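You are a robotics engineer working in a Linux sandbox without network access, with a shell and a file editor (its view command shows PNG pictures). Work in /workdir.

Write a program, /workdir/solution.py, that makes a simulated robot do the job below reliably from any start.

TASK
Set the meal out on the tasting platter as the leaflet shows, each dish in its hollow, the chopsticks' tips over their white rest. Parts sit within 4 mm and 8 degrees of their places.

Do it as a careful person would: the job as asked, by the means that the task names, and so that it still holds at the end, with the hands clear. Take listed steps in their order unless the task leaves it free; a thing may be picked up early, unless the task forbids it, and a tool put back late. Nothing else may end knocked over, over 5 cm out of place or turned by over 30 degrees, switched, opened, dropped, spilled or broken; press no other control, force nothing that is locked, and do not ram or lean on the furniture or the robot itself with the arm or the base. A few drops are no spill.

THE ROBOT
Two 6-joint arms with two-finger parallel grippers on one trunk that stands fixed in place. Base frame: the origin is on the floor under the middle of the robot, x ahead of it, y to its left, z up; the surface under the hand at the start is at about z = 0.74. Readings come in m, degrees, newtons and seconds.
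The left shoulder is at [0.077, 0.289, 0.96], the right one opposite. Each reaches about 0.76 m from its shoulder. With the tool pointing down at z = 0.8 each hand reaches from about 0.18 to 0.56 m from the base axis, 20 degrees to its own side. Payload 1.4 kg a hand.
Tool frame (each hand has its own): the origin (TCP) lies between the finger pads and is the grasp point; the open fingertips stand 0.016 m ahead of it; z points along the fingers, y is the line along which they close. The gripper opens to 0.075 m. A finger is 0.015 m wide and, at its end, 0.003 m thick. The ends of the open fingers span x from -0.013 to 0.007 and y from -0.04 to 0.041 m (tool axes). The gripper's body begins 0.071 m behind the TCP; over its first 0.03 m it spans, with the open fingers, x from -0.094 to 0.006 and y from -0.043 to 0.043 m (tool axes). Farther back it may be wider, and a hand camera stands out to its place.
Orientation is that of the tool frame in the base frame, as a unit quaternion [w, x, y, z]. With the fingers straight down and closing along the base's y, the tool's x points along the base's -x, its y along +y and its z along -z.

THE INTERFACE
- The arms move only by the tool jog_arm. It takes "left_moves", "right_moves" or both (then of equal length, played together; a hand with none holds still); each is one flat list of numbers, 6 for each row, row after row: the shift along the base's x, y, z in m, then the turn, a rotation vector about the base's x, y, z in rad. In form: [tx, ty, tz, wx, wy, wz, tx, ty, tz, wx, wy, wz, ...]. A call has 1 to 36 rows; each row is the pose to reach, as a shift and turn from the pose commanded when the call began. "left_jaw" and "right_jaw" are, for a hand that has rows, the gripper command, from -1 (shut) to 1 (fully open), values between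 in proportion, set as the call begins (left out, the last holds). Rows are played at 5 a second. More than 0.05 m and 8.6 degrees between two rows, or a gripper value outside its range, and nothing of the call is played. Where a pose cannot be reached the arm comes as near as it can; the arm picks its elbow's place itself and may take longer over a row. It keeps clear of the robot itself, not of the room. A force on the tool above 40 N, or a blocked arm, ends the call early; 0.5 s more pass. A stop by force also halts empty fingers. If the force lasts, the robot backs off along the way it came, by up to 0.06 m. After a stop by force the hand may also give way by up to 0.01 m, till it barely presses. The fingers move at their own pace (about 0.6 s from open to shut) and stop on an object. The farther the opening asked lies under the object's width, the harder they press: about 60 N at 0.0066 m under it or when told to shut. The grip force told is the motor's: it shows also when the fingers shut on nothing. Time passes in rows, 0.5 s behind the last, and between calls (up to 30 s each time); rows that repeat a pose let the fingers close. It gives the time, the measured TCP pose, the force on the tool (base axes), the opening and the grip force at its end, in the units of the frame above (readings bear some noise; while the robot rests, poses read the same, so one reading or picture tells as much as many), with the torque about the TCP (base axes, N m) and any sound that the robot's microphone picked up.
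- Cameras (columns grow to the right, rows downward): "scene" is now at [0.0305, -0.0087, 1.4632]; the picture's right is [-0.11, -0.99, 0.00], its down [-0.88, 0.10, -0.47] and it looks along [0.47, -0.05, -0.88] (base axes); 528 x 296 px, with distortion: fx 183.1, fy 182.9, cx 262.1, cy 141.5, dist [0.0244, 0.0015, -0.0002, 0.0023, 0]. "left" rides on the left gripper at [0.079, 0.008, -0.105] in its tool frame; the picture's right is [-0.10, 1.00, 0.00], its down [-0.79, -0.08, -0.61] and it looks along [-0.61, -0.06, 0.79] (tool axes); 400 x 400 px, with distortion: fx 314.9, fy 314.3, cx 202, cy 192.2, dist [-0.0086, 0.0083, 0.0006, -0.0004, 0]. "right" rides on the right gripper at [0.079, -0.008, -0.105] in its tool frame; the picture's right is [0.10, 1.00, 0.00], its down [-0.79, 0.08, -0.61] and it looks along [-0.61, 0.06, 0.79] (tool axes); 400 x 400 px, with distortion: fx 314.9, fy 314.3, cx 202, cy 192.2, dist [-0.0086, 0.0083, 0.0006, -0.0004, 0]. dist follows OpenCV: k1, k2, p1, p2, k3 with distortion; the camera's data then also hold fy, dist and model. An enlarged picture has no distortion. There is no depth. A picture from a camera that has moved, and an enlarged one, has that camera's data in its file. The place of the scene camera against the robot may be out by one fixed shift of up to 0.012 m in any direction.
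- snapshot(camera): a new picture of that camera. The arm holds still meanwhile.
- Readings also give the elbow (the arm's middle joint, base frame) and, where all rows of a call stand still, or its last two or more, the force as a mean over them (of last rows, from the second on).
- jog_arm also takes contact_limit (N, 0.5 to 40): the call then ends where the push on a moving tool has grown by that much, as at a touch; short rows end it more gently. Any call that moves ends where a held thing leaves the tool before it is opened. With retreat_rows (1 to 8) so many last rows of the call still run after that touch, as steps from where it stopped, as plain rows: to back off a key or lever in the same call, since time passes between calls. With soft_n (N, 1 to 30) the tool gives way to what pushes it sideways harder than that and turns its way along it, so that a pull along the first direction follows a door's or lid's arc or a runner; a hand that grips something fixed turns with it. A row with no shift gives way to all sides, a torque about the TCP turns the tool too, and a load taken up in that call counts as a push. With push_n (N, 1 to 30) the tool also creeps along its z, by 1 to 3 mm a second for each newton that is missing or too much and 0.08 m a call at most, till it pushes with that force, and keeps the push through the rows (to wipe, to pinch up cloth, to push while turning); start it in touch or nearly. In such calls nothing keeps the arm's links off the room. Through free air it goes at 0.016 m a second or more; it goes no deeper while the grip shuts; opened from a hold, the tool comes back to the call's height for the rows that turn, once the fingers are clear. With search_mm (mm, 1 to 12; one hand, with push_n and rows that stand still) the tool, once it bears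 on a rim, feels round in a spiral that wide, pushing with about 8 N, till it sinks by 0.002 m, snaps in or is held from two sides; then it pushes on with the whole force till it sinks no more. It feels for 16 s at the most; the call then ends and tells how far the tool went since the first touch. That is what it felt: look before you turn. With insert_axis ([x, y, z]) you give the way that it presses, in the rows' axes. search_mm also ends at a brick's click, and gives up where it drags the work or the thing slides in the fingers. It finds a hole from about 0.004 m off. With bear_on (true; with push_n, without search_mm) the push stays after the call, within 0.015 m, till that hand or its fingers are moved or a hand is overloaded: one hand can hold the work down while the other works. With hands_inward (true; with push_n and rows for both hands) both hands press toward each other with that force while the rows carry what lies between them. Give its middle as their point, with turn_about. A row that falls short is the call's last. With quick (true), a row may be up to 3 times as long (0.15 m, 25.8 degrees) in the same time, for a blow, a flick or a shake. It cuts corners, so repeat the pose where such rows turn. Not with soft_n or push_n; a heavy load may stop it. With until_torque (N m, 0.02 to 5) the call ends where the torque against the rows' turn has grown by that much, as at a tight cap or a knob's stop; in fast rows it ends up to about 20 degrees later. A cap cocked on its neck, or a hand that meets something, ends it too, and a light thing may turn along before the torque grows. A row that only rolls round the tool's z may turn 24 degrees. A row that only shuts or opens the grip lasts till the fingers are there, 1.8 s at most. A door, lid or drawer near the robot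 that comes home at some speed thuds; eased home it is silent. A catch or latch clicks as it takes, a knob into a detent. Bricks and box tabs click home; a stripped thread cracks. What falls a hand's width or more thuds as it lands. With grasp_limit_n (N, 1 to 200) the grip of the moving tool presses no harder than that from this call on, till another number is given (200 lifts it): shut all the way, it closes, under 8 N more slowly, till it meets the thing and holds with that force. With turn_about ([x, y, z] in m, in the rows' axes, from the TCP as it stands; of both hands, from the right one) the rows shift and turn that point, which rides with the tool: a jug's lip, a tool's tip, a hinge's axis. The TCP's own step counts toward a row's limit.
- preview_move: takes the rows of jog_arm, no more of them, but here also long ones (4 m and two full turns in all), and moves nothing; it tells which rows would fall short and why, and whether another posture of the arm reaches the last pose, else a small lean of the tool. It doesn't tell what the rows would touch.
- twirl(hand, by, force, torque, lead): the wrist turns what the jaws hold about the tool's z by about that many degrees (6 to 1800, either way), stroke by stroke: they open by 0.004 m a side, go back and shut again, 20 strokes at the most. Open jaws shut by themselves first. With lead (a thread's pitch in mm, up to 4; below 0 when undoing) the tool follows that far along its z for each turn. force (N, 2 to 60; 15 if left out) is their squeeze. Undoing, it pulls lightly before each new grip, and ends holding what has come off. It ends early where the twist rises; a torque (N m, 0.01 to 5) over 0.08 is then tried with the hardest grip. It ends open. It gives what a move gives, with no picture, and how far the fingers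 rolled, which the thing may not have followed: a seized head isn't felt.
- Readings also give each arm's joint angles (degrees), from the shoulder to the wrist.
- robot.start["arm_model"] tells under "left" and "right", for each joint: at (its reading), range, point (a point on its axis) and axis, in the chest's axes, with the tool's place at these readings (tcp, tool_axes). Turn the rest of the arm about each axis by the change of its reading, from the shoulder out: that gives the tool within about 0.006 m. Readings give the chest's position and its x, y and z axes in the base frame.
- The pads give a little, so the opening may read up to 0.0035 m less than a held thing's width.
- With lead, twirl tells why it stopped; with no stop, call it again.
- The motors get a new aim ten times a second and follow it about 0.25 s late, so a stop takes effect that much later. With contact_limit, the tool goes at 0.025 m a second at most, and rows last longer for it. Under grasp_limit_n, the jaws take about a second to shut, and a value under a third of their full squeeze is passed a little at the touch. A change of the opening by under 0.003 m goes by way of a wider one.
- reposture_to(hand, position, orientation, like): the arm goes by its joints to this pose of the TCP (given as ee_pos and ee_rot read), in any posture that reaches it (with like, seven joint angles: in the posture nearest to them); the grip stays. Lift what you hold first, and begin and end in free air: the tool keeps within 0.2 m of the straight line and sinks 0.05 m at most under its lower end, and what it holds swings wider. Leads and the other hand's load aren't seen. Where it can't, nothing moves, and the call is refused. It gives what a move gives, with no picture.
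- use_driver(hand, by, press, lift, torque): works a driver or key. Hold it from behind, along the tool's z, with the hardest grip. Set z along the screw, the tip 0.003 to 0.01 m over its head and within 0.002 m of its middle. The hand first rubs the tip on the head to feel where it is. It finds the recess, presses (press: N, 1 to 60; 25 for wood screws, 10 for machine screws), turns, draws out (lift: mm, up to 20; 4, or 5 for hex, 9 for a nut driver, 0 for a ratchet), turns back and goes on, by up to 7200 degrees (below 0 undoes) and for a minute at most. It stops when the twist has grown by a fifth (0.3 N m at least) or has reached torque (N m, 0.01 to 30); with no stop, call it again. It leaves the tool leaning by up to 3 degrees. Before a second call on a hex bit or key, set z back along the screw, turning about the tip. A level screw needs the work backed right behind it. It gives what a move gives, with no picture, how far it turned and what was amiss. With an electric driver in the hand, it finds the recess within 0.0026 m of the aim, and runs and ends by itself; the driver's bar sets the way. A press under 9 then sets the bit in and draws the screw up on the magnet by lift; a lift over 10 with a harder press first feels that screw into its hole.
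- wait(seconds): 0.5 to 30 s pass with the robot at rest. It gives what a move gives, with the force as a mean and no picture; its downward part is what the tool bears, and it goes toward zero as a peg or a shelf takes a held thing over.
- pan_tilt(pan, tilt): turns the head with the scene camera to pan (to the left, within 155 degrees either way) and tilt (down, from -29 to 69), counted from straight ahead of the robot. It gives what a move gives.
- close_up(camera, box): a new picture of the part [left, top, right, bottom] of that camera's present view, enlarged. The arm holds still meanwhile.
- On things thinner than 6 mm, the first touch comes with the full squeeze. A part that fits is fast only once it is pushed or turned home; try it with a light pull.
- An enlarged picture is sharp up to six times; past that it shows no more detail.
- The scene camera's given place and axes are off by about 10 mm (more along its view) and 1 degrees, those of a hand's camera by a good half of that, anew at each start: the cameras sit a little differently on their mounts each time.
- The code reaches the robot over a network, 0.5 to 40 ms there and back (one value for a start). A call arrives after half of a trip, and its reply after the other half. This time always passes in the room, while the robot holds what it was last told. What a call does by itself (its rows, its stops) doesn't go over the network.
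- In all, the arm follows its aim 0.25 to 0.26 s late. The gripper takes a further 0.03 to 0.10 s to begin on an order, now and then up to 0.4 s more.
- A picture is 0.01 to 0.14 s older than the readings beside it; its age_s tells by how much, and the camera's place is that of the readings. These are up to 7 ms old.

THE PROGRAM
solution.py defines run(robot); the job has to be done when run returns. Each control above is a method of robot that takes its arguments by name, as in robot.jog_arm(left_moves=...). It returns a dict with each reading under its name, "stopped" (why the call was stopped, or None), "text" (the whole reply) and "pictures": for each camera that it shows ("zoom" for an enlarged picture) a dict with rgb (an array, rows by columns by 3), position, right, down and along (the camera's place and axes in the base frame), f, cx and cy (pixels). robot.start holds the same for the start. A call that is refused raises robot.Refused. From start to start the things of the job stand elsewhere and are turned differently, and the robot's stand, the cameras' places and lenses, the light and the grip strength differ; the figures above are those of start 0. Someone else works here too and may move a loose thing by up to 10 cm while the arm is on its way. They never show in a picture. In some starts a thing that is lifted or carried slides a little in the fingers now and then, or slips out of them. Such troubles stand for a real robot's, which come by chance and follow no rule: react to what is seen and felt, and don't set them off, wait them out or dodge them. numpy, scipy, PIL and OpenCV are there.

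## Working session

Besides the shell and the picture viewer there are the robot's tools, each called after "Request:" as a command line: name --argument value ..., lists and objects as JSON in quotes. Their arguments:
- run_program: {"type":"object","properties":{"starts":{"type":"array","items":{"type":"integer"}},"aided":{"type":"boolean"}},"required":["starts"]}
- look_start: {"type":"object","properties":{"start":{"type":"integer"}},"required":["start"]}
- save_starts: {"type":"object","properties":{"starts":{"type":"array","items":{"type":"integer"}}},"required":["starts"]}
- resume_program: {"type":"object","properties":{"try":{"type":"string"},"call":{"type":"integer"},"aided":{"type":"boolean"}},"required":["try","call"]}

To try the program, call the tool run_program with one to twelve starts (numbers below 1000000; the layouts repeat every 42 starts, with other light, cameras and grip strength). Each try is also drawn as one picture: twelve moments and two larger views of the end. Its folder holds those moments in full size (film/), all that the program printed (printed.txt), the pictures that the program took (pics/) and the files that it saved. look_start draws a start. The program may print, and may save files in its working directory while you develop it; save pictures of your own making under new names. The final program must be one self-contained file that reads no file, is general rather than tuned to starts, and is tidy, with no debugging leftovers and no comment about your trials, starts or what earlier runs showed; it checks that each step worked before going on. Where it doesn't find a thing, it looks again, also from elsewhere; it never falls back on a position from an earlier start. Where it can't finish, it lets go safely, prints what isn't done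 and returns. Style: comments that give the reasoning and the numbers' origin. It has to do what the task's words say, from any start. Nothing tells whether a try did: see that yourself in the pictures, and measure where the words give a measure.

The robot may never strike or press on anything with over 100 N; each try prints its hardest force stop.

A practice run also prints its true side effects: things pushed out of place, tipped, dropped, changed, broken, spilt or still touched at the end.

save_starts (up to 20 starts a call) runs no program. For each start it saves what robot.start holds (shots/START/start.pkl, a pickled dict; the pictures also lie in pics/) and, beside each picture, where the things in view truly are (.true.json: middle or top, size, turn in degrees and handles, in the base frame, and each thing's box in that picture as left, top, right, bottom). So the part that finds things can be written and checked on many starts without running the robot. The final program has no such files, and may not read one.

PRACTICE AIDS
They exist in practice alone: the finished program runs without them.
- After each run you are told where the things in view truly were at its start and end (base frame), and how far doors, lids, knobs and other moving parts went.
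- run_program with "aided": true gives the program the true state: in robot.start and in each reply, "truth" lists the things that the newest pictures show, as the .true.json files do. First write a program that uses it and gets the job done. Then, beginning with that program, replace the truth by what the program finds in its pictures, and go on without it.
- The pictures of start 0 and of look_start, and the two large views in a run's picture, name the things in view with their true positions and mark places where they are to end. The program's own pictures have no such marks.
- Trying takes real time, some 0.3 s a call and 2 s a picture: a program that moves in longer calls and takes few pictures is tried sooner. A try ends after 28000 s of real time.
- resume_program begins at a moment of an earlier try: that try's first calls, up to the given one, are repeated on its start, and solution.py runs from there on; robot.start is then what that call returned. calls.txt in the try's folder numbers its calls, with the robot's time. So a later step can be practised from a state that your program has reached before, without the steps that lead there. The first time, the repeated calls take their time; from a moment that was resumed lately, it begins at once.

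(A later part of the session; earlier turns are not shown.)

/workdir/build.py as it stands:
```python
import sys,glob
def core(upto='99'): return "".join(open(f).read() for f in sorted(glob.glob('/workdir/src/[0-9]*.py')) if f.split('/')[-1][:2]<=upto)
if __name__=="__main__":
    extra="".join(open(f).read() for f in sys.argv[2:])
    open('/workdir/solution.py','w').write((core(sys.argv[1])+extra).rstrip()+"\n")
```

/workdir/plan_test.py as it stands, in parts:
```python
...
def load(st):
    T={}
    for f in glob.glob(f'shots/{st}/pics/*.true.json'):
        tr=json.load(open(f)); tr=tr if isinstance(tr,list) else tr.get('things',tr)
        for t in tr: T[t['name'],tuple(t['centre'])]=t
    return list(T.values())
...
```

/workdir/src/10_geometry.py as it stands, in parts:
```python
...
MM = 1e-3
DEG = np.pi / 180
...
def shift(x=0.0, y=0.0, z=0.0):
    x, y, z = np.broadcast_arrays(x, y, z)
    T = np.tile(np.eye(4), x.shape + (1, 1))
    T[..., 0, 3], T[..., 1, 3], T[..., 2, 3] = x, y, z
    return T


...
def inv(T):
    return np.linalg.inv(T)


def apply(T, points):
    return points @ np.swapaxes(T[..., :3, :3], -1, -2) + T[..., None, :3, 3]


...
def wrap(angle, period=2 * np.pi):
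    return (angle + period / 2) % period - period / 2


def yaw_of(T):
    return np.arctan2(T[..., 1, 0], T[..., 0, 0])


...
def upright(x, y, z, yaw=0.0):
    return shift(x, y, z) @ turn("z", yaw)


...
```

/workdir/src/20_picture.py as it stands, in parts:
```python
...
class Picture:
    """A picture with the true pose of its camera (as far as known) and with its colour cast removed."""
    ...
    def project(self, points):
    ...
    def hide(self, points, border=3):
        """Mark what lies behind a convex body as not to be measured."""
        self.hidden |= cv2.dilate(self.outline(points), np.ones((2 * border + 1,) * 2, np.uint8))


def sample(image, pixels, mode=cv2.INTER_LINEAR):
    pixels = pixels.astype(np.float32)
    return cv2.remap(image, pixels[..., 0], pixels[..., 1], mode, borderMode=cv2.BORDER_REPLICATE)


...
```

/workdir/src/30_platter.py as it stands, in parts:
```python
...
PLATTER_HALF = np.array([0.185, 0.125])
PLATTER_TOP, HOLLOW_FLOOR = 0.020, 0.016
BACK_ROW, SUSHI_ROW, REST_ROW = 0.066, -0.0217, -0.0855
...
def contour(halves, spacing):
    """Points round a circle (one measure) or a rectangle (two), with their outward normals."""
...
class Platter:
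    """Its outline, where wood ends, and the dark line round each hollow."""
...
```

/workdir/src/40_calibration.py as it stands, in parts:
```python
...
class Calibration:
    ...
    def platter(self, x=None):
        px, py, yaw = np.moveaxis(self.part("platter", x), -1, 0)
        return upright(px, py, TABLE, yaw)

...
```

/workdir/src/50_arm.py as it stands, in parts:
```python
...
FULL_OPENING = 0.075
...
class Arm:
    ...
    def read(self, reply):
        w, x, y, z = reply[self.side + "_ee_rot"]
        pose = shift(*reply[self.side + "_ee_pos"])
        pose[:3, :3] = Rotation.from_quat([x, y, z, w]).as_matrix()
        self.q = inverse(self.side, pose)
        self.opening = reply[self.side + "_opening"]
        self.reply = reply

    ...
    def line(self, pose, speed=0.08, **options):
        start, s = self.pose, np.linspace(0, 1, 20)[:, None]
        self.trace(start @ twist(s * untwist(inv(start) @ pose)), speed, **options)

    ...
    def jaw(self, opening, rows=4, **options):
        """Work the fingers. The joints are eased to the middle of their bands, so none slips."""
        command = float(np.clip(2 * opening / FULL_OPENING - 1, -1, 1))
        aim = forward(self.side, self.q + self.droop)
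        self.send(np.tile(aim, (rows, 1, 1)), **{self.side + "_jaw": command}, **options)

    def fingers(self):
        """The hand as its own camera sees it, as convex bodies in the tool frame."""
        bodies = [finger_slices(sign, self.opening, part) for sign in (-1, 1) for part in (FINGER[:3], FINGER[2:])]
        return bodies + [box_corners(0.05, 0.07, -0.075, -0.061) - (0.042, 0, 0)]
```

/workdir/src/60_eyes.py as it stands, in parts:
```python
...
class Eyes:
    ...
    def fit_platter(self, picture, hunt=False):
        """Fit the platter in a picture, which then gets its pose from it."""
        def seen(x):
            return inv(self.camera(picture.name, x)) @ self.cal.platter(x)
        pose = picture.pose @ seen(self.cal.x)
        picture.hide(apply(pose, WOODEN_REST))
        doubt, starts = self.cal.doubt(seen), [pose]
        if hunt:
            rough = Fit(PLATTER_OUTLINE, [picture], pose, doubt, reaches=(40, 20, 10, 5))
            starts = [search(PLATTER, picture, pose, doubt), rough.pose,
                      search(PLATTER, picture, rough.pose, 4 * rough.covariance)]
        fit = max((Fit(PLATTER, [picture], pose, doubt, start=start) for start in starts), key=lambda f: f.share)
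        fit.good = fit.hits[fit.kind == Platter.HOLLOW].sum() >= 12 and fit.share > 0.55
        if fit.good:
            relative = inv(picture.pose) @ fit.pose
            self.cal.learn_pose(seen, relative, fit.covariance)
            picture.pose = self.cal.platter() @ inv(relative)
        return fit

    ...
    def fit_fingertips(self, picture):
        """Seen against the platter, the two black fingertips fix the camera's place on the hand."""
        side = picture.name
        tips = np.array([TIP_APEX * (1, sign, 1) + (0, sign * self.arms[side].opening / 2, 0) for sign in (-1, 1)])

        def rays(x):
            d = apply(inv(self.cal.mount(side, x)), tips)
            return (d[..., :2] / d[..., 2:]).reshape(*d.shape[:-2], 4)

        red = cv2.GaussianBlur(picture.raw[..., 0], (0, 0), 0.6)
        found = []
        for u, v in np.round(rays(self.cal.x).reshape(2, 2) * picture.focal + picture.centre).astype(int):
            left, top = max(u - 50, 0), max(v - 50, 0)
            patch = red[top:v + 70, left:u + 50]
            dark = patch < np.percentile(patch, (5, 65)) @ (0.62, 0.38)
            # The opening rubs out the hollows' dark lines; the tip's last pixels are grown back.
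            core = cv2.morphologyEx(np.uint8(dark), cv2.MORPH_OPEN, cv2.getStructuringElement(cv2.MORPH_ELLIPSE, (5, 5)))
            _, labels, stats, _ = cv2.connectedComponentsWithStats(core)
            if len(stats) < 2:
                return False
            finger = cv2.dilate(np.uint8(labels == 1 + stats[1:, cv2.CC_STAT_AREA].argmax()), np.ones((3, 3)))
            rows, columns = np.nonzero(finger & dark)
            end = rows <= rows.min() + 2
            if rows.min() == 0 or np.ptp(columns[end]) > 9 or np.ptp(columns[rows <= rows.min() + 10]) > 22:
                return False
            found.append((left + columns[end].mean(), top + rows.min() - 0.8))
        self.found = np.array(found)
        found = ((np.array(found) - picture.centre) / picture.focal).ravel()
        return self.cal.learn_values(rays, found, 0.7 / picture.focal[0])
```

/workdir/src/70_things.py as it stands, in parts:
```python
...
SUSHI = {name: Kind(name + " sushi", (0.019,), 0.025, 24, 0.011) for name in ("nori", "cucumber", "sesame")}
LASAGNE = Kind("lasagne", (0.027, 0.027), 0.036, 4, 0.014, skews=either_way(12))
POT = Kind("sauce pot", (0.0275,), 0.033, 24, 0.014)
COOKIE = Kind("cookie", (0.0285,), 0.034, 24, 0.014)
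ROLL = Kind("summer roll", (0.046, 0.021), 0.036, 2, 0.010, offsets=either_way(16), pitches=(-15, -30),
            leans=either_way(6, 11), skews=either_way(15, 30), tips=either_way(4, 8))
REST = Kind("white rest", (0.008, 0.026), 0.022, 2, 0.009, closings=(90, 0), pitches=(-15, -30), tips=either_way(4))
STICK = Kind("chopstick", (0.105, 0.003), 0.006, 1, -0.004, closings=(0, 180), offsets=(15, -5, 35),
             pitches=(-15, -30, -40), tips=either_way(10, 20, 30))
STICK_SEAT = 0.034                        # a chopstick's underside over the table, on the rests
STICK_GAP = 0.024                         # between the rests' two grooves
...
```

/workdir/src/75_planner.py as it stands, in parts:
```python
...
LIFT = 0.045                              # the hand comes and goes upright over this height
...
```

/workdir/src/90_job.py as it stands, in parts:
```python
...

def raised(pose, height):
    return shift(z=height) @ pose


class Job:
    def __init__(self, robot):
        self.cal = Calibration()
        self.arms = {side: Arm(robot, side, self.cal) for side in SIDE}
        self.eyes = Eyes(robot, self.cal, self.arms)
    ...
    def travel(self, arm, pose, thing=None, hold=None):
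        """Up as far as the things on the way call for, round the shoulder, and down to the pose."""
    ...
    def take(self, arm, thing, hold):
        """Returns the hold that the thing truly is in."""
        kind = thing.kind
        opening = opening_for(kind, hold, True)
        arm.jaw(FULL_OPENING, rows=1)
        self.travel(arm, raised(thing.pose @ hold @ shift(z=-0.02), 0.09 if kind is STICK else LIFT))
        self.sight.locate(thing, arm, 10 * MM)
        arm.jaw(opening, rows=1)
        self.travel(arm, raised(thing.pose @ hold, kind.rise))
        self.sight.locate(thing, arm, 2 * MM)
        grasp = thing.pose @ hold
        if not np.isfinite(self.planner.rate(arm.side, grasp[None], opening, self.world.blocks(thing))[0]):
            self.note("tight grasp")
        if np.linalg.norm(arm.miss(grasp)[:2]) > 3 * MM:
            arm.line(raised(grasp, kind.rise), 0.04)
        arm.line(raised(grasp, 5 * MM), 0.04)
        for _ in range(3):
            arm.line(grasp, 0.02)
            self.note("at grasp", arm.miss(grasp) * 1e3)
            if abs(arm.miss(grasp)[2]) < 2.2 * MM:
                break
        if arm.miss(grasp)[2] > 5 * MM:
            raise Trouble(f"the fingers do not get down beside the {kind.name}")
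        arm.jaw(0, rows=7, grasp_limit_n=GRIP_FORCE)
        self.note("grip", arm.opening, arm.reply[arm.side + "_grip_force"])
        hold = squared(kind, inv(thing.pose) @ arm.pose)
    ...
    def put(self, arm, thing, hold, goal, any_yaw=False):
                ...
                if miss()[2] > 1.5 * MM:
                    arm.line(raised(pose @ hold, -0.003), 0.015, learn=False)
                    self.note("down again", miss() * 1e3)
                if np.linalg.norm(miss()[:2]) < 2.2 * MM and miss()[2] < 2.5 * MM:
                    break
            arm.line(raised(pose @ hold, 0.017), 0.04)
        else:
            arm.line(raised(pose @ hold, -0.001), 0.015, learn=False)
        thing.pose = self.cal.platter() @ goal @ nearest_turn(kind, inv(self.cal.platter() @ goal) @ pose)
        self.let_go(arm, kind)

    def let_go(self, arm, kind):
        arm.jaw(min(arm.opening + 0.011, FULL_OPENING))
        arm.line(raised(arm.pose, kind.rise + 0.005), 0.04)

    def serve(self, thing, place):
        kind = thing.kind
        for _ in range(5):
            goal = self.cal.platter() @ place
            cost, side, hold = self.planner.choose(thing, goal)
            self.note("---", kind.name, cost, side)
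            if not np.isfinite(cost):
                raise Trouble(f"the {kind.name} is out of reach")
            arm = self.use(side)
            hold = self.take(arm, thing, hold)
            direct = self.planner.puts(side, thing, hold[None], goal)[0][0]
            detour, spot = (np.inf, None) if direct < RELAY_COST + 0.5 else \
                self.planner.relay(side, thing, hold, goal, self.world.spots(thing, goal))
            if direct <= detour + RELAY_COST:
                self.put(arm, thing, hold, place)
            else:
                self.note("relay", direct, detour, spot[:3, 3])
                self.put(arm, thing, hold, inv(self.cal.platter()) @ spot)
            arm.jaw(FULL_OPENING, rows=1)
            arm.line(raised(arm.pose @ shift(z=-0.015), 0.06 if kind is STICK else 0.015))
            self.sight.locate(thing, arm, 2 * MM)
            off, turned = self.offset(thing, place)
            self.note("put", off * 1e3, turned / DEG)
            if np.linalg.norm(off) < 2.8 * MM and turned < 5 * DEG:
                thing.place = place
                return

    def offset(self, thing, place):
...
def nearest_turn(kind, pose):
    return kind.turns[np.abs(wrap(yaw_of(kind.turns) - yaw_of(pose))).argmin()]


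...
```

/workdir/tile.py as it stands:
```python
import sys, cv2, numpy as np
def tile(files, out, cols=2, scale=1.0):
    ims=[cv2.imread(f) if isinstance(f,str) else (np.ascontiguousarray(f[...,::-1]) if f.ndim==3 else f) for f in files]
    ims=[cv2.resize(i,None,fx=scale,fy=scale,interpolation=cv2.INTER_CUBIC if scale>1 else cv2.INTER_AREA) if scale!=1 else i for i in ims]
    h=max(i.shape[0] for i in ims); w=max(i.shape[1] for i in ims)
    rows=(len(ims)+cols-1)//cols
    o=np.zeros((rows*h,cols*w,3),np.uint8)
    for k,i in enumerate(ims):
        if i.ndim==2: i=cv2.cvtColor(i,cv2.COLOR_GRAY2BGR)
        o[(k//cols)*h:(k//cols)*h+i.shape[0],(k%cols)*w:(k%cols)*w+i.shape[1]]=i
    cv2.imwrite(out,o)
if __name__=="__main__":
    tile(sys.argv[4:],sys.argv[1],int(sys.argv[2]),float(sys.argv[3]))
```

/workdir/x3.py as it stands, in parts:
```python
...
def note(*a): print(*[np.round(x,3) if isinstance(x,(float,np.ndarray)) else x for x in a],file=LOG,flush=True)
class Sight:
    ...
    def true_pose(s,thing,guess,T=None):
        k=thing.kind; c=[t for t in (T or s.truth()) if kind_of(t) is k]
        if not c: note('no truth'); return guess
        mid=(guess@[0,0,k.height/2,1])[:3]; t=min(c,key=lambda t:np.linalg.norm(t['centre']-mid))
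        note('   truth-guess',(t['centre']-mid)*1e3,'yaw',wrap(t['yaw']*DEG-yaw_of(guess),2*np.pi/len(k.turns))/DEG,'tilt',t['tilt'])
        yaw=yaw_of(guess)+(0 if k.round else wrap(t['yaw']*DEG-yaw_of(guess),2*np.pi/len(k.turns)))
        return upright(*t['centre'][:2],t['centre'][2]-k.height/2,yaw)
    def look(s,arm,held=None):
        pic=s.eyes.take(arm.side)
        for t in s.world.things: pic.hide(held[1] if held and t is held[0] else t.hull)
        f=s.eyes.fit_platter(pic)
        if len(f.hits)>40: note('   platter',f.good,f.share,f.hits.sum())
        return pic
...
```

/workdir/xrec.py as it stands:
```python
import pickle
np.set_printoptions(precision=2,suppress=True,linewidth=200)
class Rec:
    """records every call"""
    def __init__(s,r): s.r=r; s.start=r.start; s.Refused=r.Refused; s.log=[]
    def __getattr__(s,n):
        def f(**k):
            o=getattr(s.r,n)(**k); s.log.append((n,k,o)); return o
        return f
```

View /workdir/my/a.png

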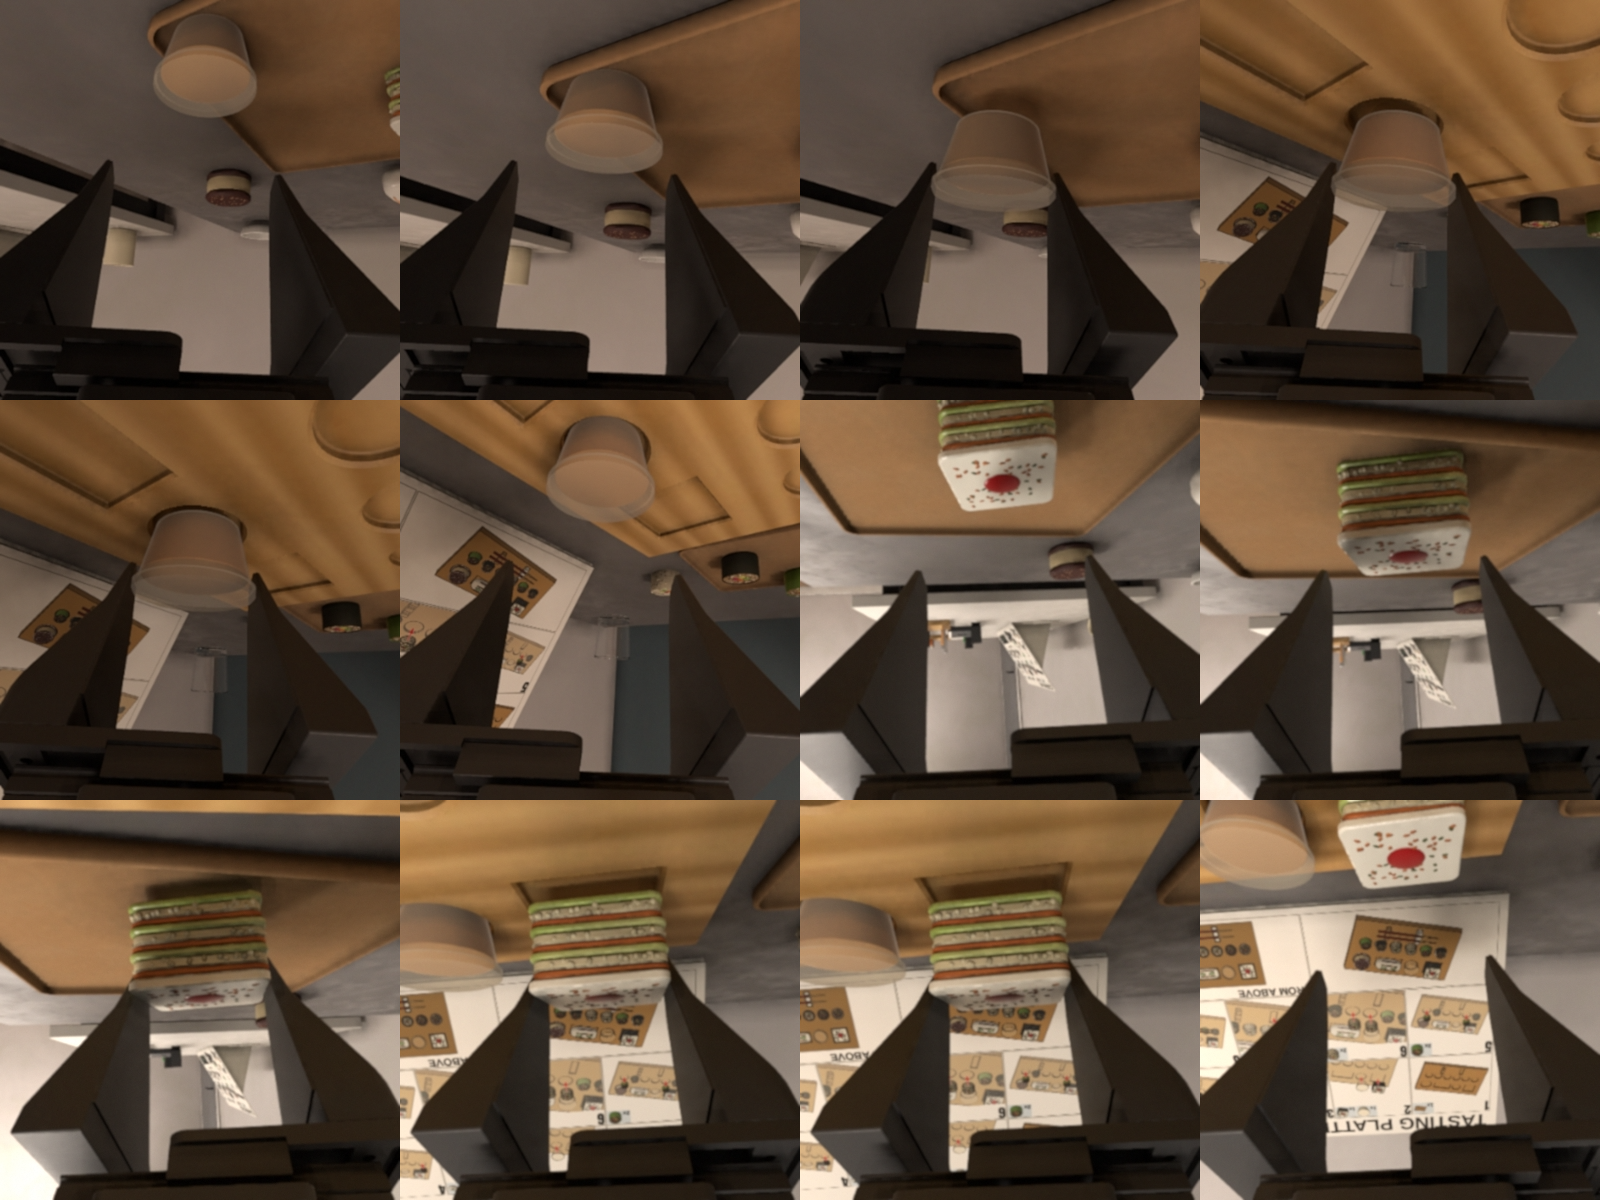

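```bash
cd /workdir && cat > v1.py <<'E'
import pickle,sys,numpy as np
from tile import tile
D=pickle.load(open('runs/010_start1/data.pkl','rb'))
tile([D[i]['data']['rgb'] for i in (53,55,56,57,82,83,85,87,109,110,112,113)],'my/a.png',4,1)
tile([D[i]['data']['rgb'] for i in (135,138,139,151,152,154,155,177,178,179,180,181)],'my/b.png',4,1)
E
python3 v1.py
```

```text
(no output)
```

View /workdir/my/a.png

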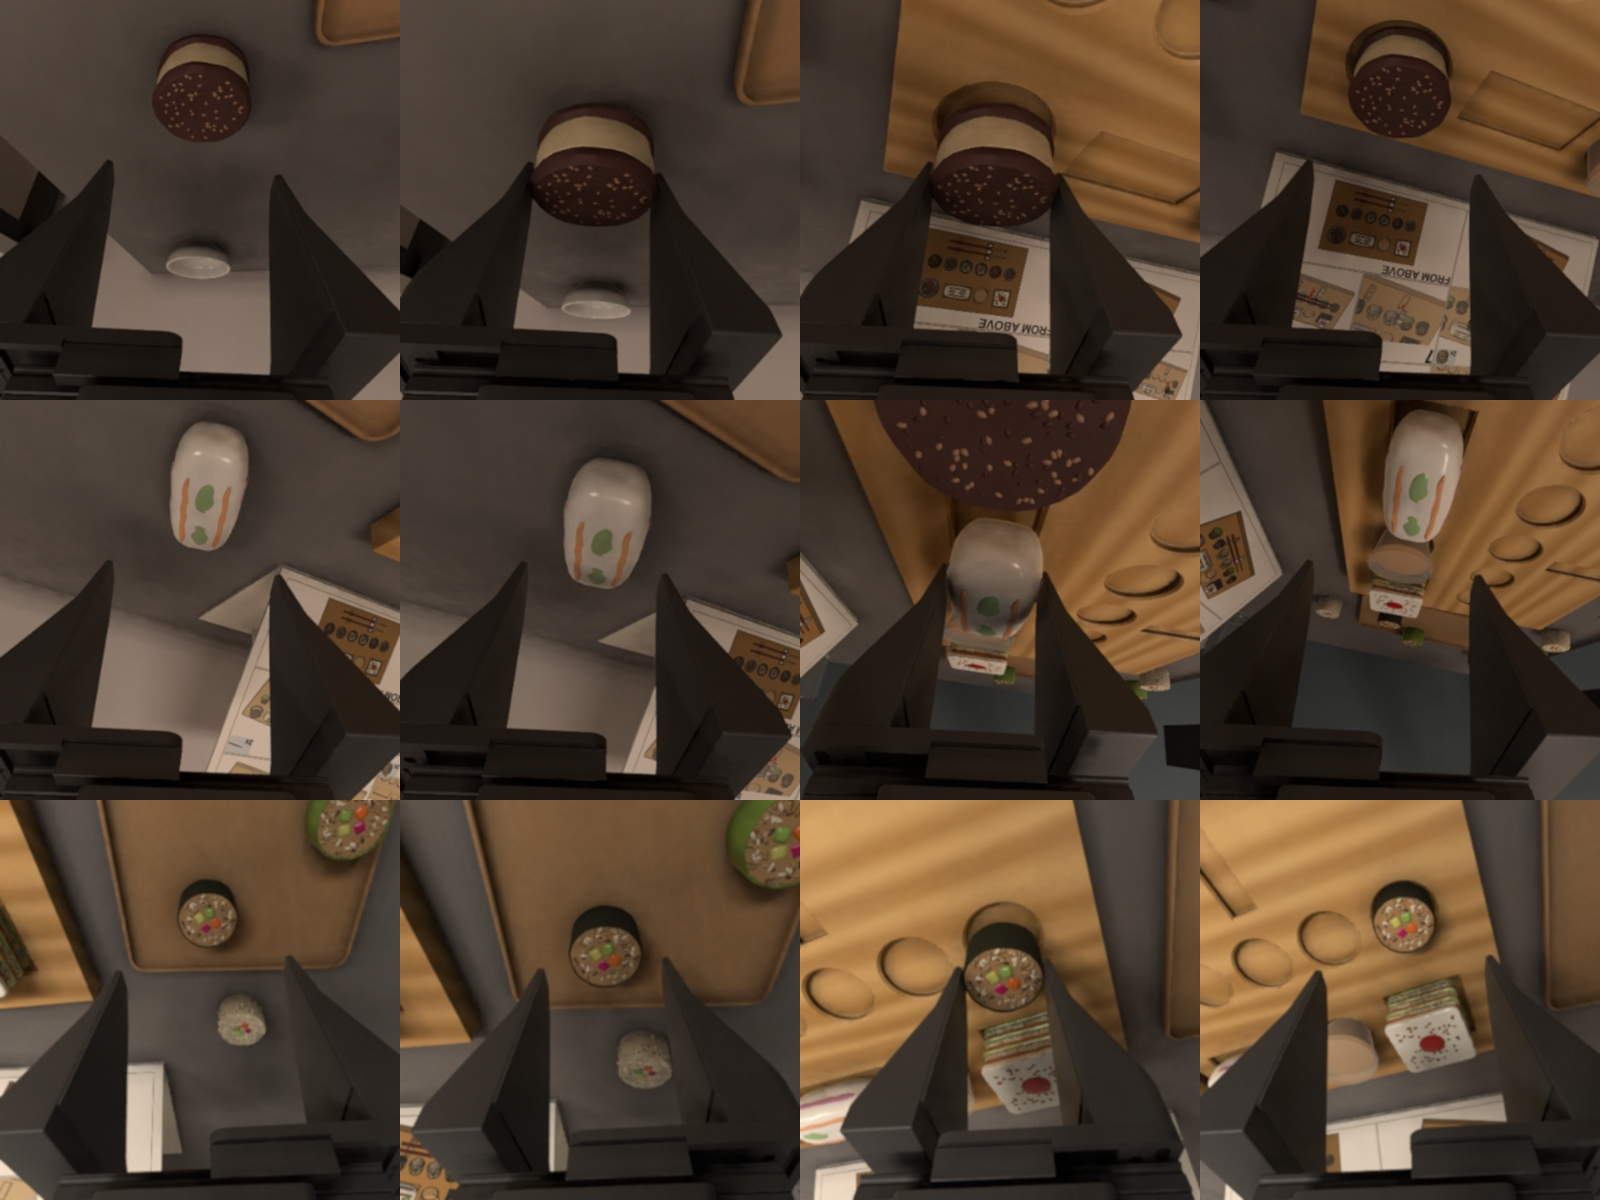

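View /workdir/my/b.png

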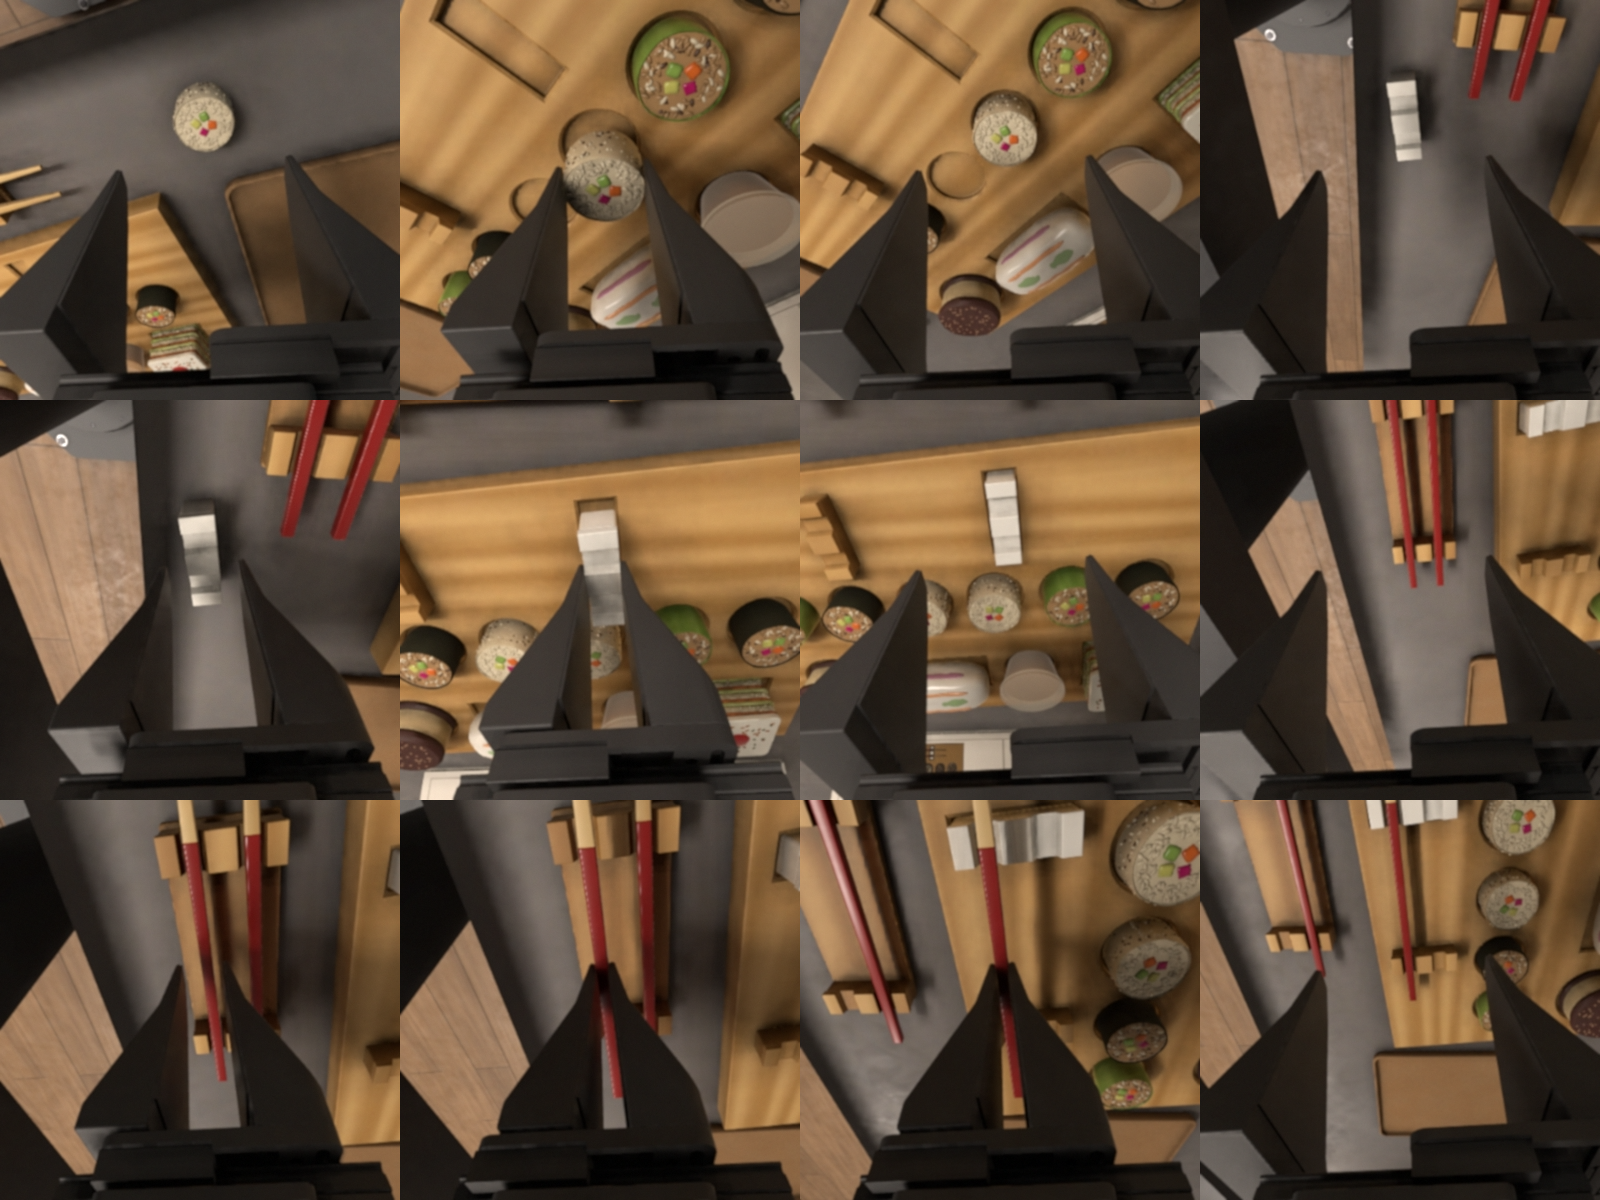

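```bash
cd /workdir && cat > lib.py <<'E'
import sys,pickle,glob,numpy as np,cv2
from build import core
exec(core('89'))
from tile import tile
from dbg import *
np.set_printoptions(precision=2,suppress=True,linewidth=200)
def load(run): return pickle.load(open(glob.glob(f'/workdir/runs/{run}*/data.pkl')[0],'rb'))
def pic_of(d):
    p=Picture(d['data'],d['pose'],d['gains']); p.name=d['name']
    if d.get('tool') is not None:
        class A: opening=d['opening']
        for b in Arm.fingers(A): p.hide(apply(d['tool'],b))
    return p
E
cat > v1.py <<'E'
from lib import *
D=load('010')
ims=[]
for i,axis,sgn in ((179,1,-1),(178,1,-1),(109,0,-1),(110,0,-1),(135,1,-1),(177,1,-1)):
    d=D[i]; p=pic_of(d)
    # rectify the wall: along x z
    s=np.arange(-0.19,0.19,0.0005); z=np.arange(0.032,-0.008,-0.0002)
    S,Z=np.meshgrid(s,z)
    P=np.zeros(S.shape+(3,)); P[...,1-axis]=S; P[...,axis]=sgn*PLATTER_HALF[axis]; P[...,2]=Z
    im=np.uint8(np.clip(sample(p.raw,p.project(apply(d['platter'],P.reshape(-1,3)).reshape(P.shape)))*1.6,0,255))
    for zz in (0,0.020): im[int(round((0.032-zz)/0.0002)),::8]=(0,255,255)
    ims.append(im)
tile(ims,'my/a.png',2,1)
E
python3 v1.py
```

```text
(no output)
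```

View /workdir/my/a.png

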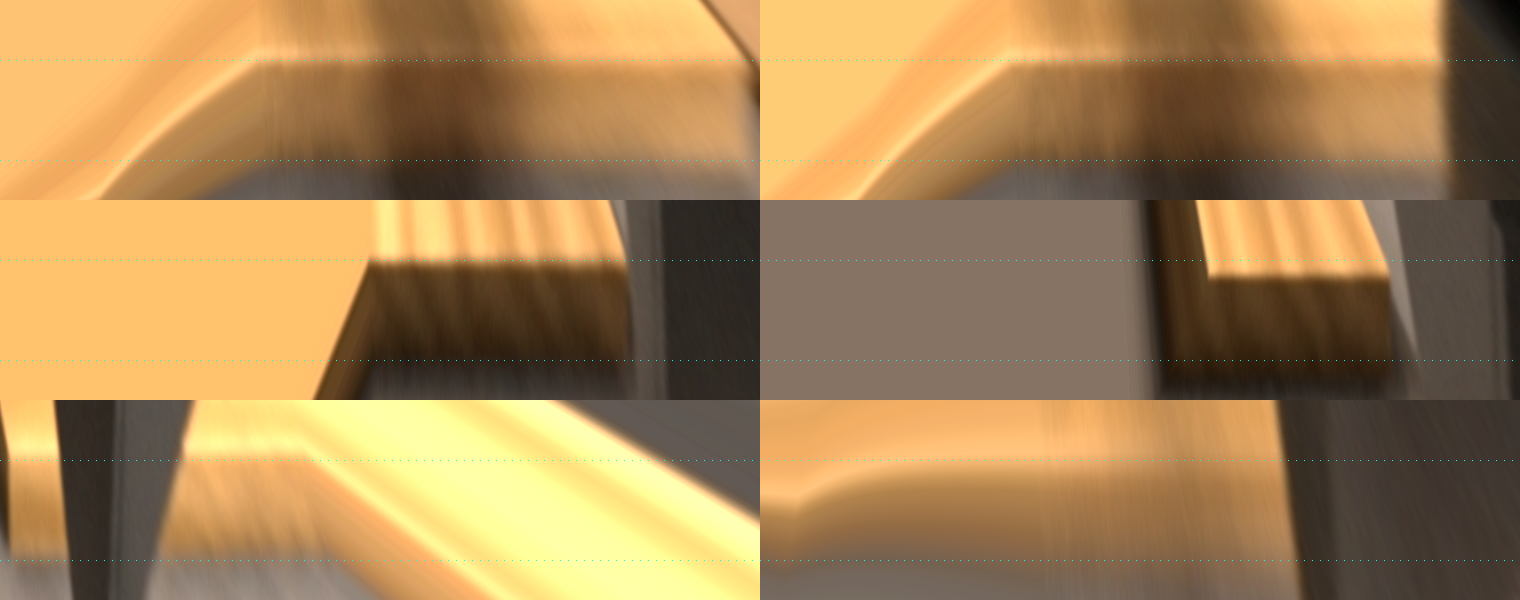

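```bash
cd /workdir && cat >> lib.py <<'E'
KINDS={k.name:k for k in [*SUSHI.values(),LASAGNE,POT,COOKIE,ROLL,REST,STICK]}
NAMES={'nori':SUSHI['nori'],'cucumber':SUSHI['cucumber'],'sesame':SUSHI['sesame'],'lasagne':LASAGNE,'peanut':POT,'mint':ROLL,'small':COOKIE,'red':STICK}
def kind_of(t): return REST if t['name']=='chopstick rest' else NAMES.get(t['name'].split()[0]) if 'tray' not in t['name'] else None
def true_pose(d):
    k=KINDS[d['kind']]; g=d['guess']; c=[t for t in d['truth'] if kind_of(t) is k]
    if not c: return None
    mid=(g@[0,0,k.height/2,1])[:3]; t=min(c,key=lambda t:np.linalg.norm(t['centre']-mid))
    yaw=yaw_of(g)+(0 if k.round else wrap(t['yaw']*DEG-yaw_of(g),2*np.pi/len(k.turns)))
    return upright(*t['centre'][:2],t['centre'][2]-k.height/2+(0.0005 if round(k.height*1e3)%2 else 0),yaw)
def crop(p,pose,k,size=400,margin=1.25,lines=(),gain=1.5):
    px=p.project(apply(pose,k.hull)); c=(px.min(0)+px.max(0))/2; r=np.ptp(px,axis=0).max()/2*margin
    s=size/(2*r); M=np.array([[s,0,size/2-s*c[0]],[0,s,size/2-s*c[1]]])
    im=cv2.warpAffine(p.raw,M,(size,size),flags=cv2.INTER_CUBIC); im=np.uint8(np.clip(im*gain,0,255))
    for pts,col in lines:
        for q in (pts if pts.shape[-1]==2 else p.project(pts))@M[:,:2].T+M[:,2]:
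            if np.abs(q).max()<5000: cv2.circle(im,tuple(int(v) for v in np.round(q)),1,col,-1)
    return im
E
cat > v1.py <<'E'
from lib import *
D=load('010')
ims=[]
for i in (20,23,26,24,55,57,84,90,112,127,153,155):
    d=D[i]; p=pic_of(d); k=KINDS[d['kind']]; T=true_pose(d)
    rim=contour(k.halves,3*MM)[0]
    ims.append(crop(p,T,k,lines=[(apply(T,np.r_[rim,rim+(0,0,k.height)]),(0,255,255))],gain=1.8 if d['name']=='right' else 1.3))
tile(ims,'my/a.png',4,1)
E
python3 v1.py
```

```text
(no output)
```

View /workdir/my/a.png

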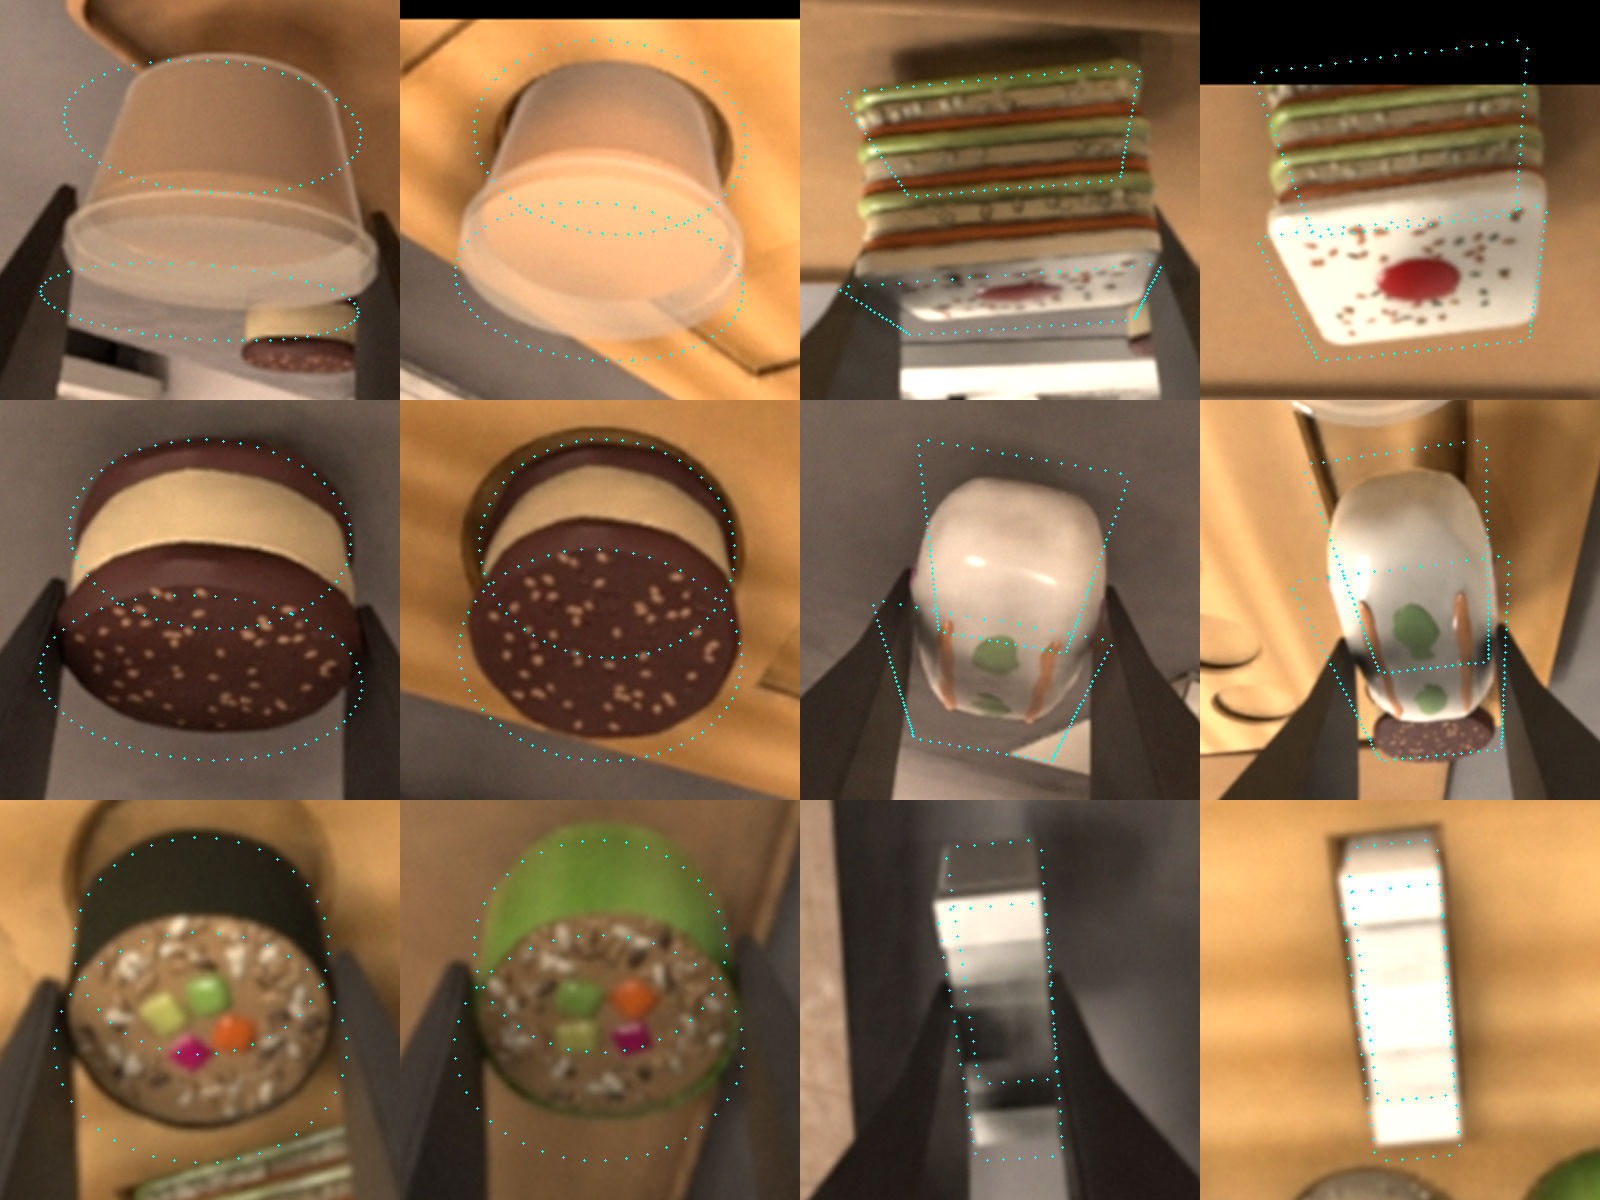

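```bash
cd /workdir && python3 - <<'E'
import re
def sub(f,a,b):
    s=open(f).read(); assert a in s,(f,a); open(f,'w').write(s.replace(a,b))
sub('src/30_platter.py','PLATTER_TOP, HOLLOW_FLOOR = 0.020, 0.016','PLATTER_TOP, HOLLOW_FLOOR = 0.022, 0.019')
sub('src/70_things.py','STICK_SEAT = 0.034','STICK_SEAT = 0.037')
sub('src/90_job.py','raised(thing.pose @ hold @ shift(z=-0.02), 0.09 if kind is STICK else LIFT))','stand_off(thing.pose @ hold))')
sub('src/90_job.py','''def raised(pose, height):
    return shift(z=height) @ pose
''','''def raised(pose, height):
    return shift(z=height) @ pose


def stand_off(grasp):
    """From here the hand camera shows the whole thing ahead of the fingertips."""
    return raised(grasp @ shift(z=-0.05), 0.02)
''')
sub('src/90_job.py','''        thing.pose = self.cal.platter() @ goal @ nearest_turn(kind, inv(self.cal.platter() @ goal) @ pose)
        self.let_go(arm, kind)
''','''        thing.pose = self.cal.platter() @ goal @ nearest_turn(kind, inv(self.cal.platter() @ goal) @ pose)
        away = stand_off(arm.pose)
        self.let_go(arm, kind)
        arm.jaw(FULL_OPENING, rows=1)
        self.travel(arm, away)
''')
sub('src/90_job.py','''            arm.jaw(FULL_OPENING, rows=1)
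            arm.line(raised(arm.pose @ shift(z=-0.015), 0.06 if kind is STICK else 0.015))
''','')
sub('src/90_job.py','''                thing.place = place
                return
''','''                break
        thing.place = place
''')
sub('src/90_job.py','for _ in range(5):\n            goal','for _ in range(3):\n            goal')
sub('src/60_eyes.py','''        self.found = np.array(found)\n''','')
sub('src/60_eyes.py','''fit.good = fit.hits[fit.kind == Platter.HOLLOW].sum() >= 12 and fit.share > 0.55''','''fit.good = (fit.hits[fit.kind == Platter.HOLLOW].sum() >= 12 and fit.share > 0.55
                    or not hunt and fit.hits.sum() >= 25 and fit.share > 0.8)''')
sub('x3.py',"note('   truth-guess',(t['centre']-mid)*1e3,'yaw'","(note if np.linalg.norm(t['centre']-mid)>0.0025 or t['tilt']>2 else len if 0 else lambda *a:0)('   truth-guess',(t['centre']-mid)*1e3,'yaw'")
sub('x3.py',"if len(f.hits)>40: note(","if len(f.hits)>40 and not f.good: note(")
E
python3 build.py 90 xrec.py x3.py && python3 -c "import solution"
```

```text
(no output)
```

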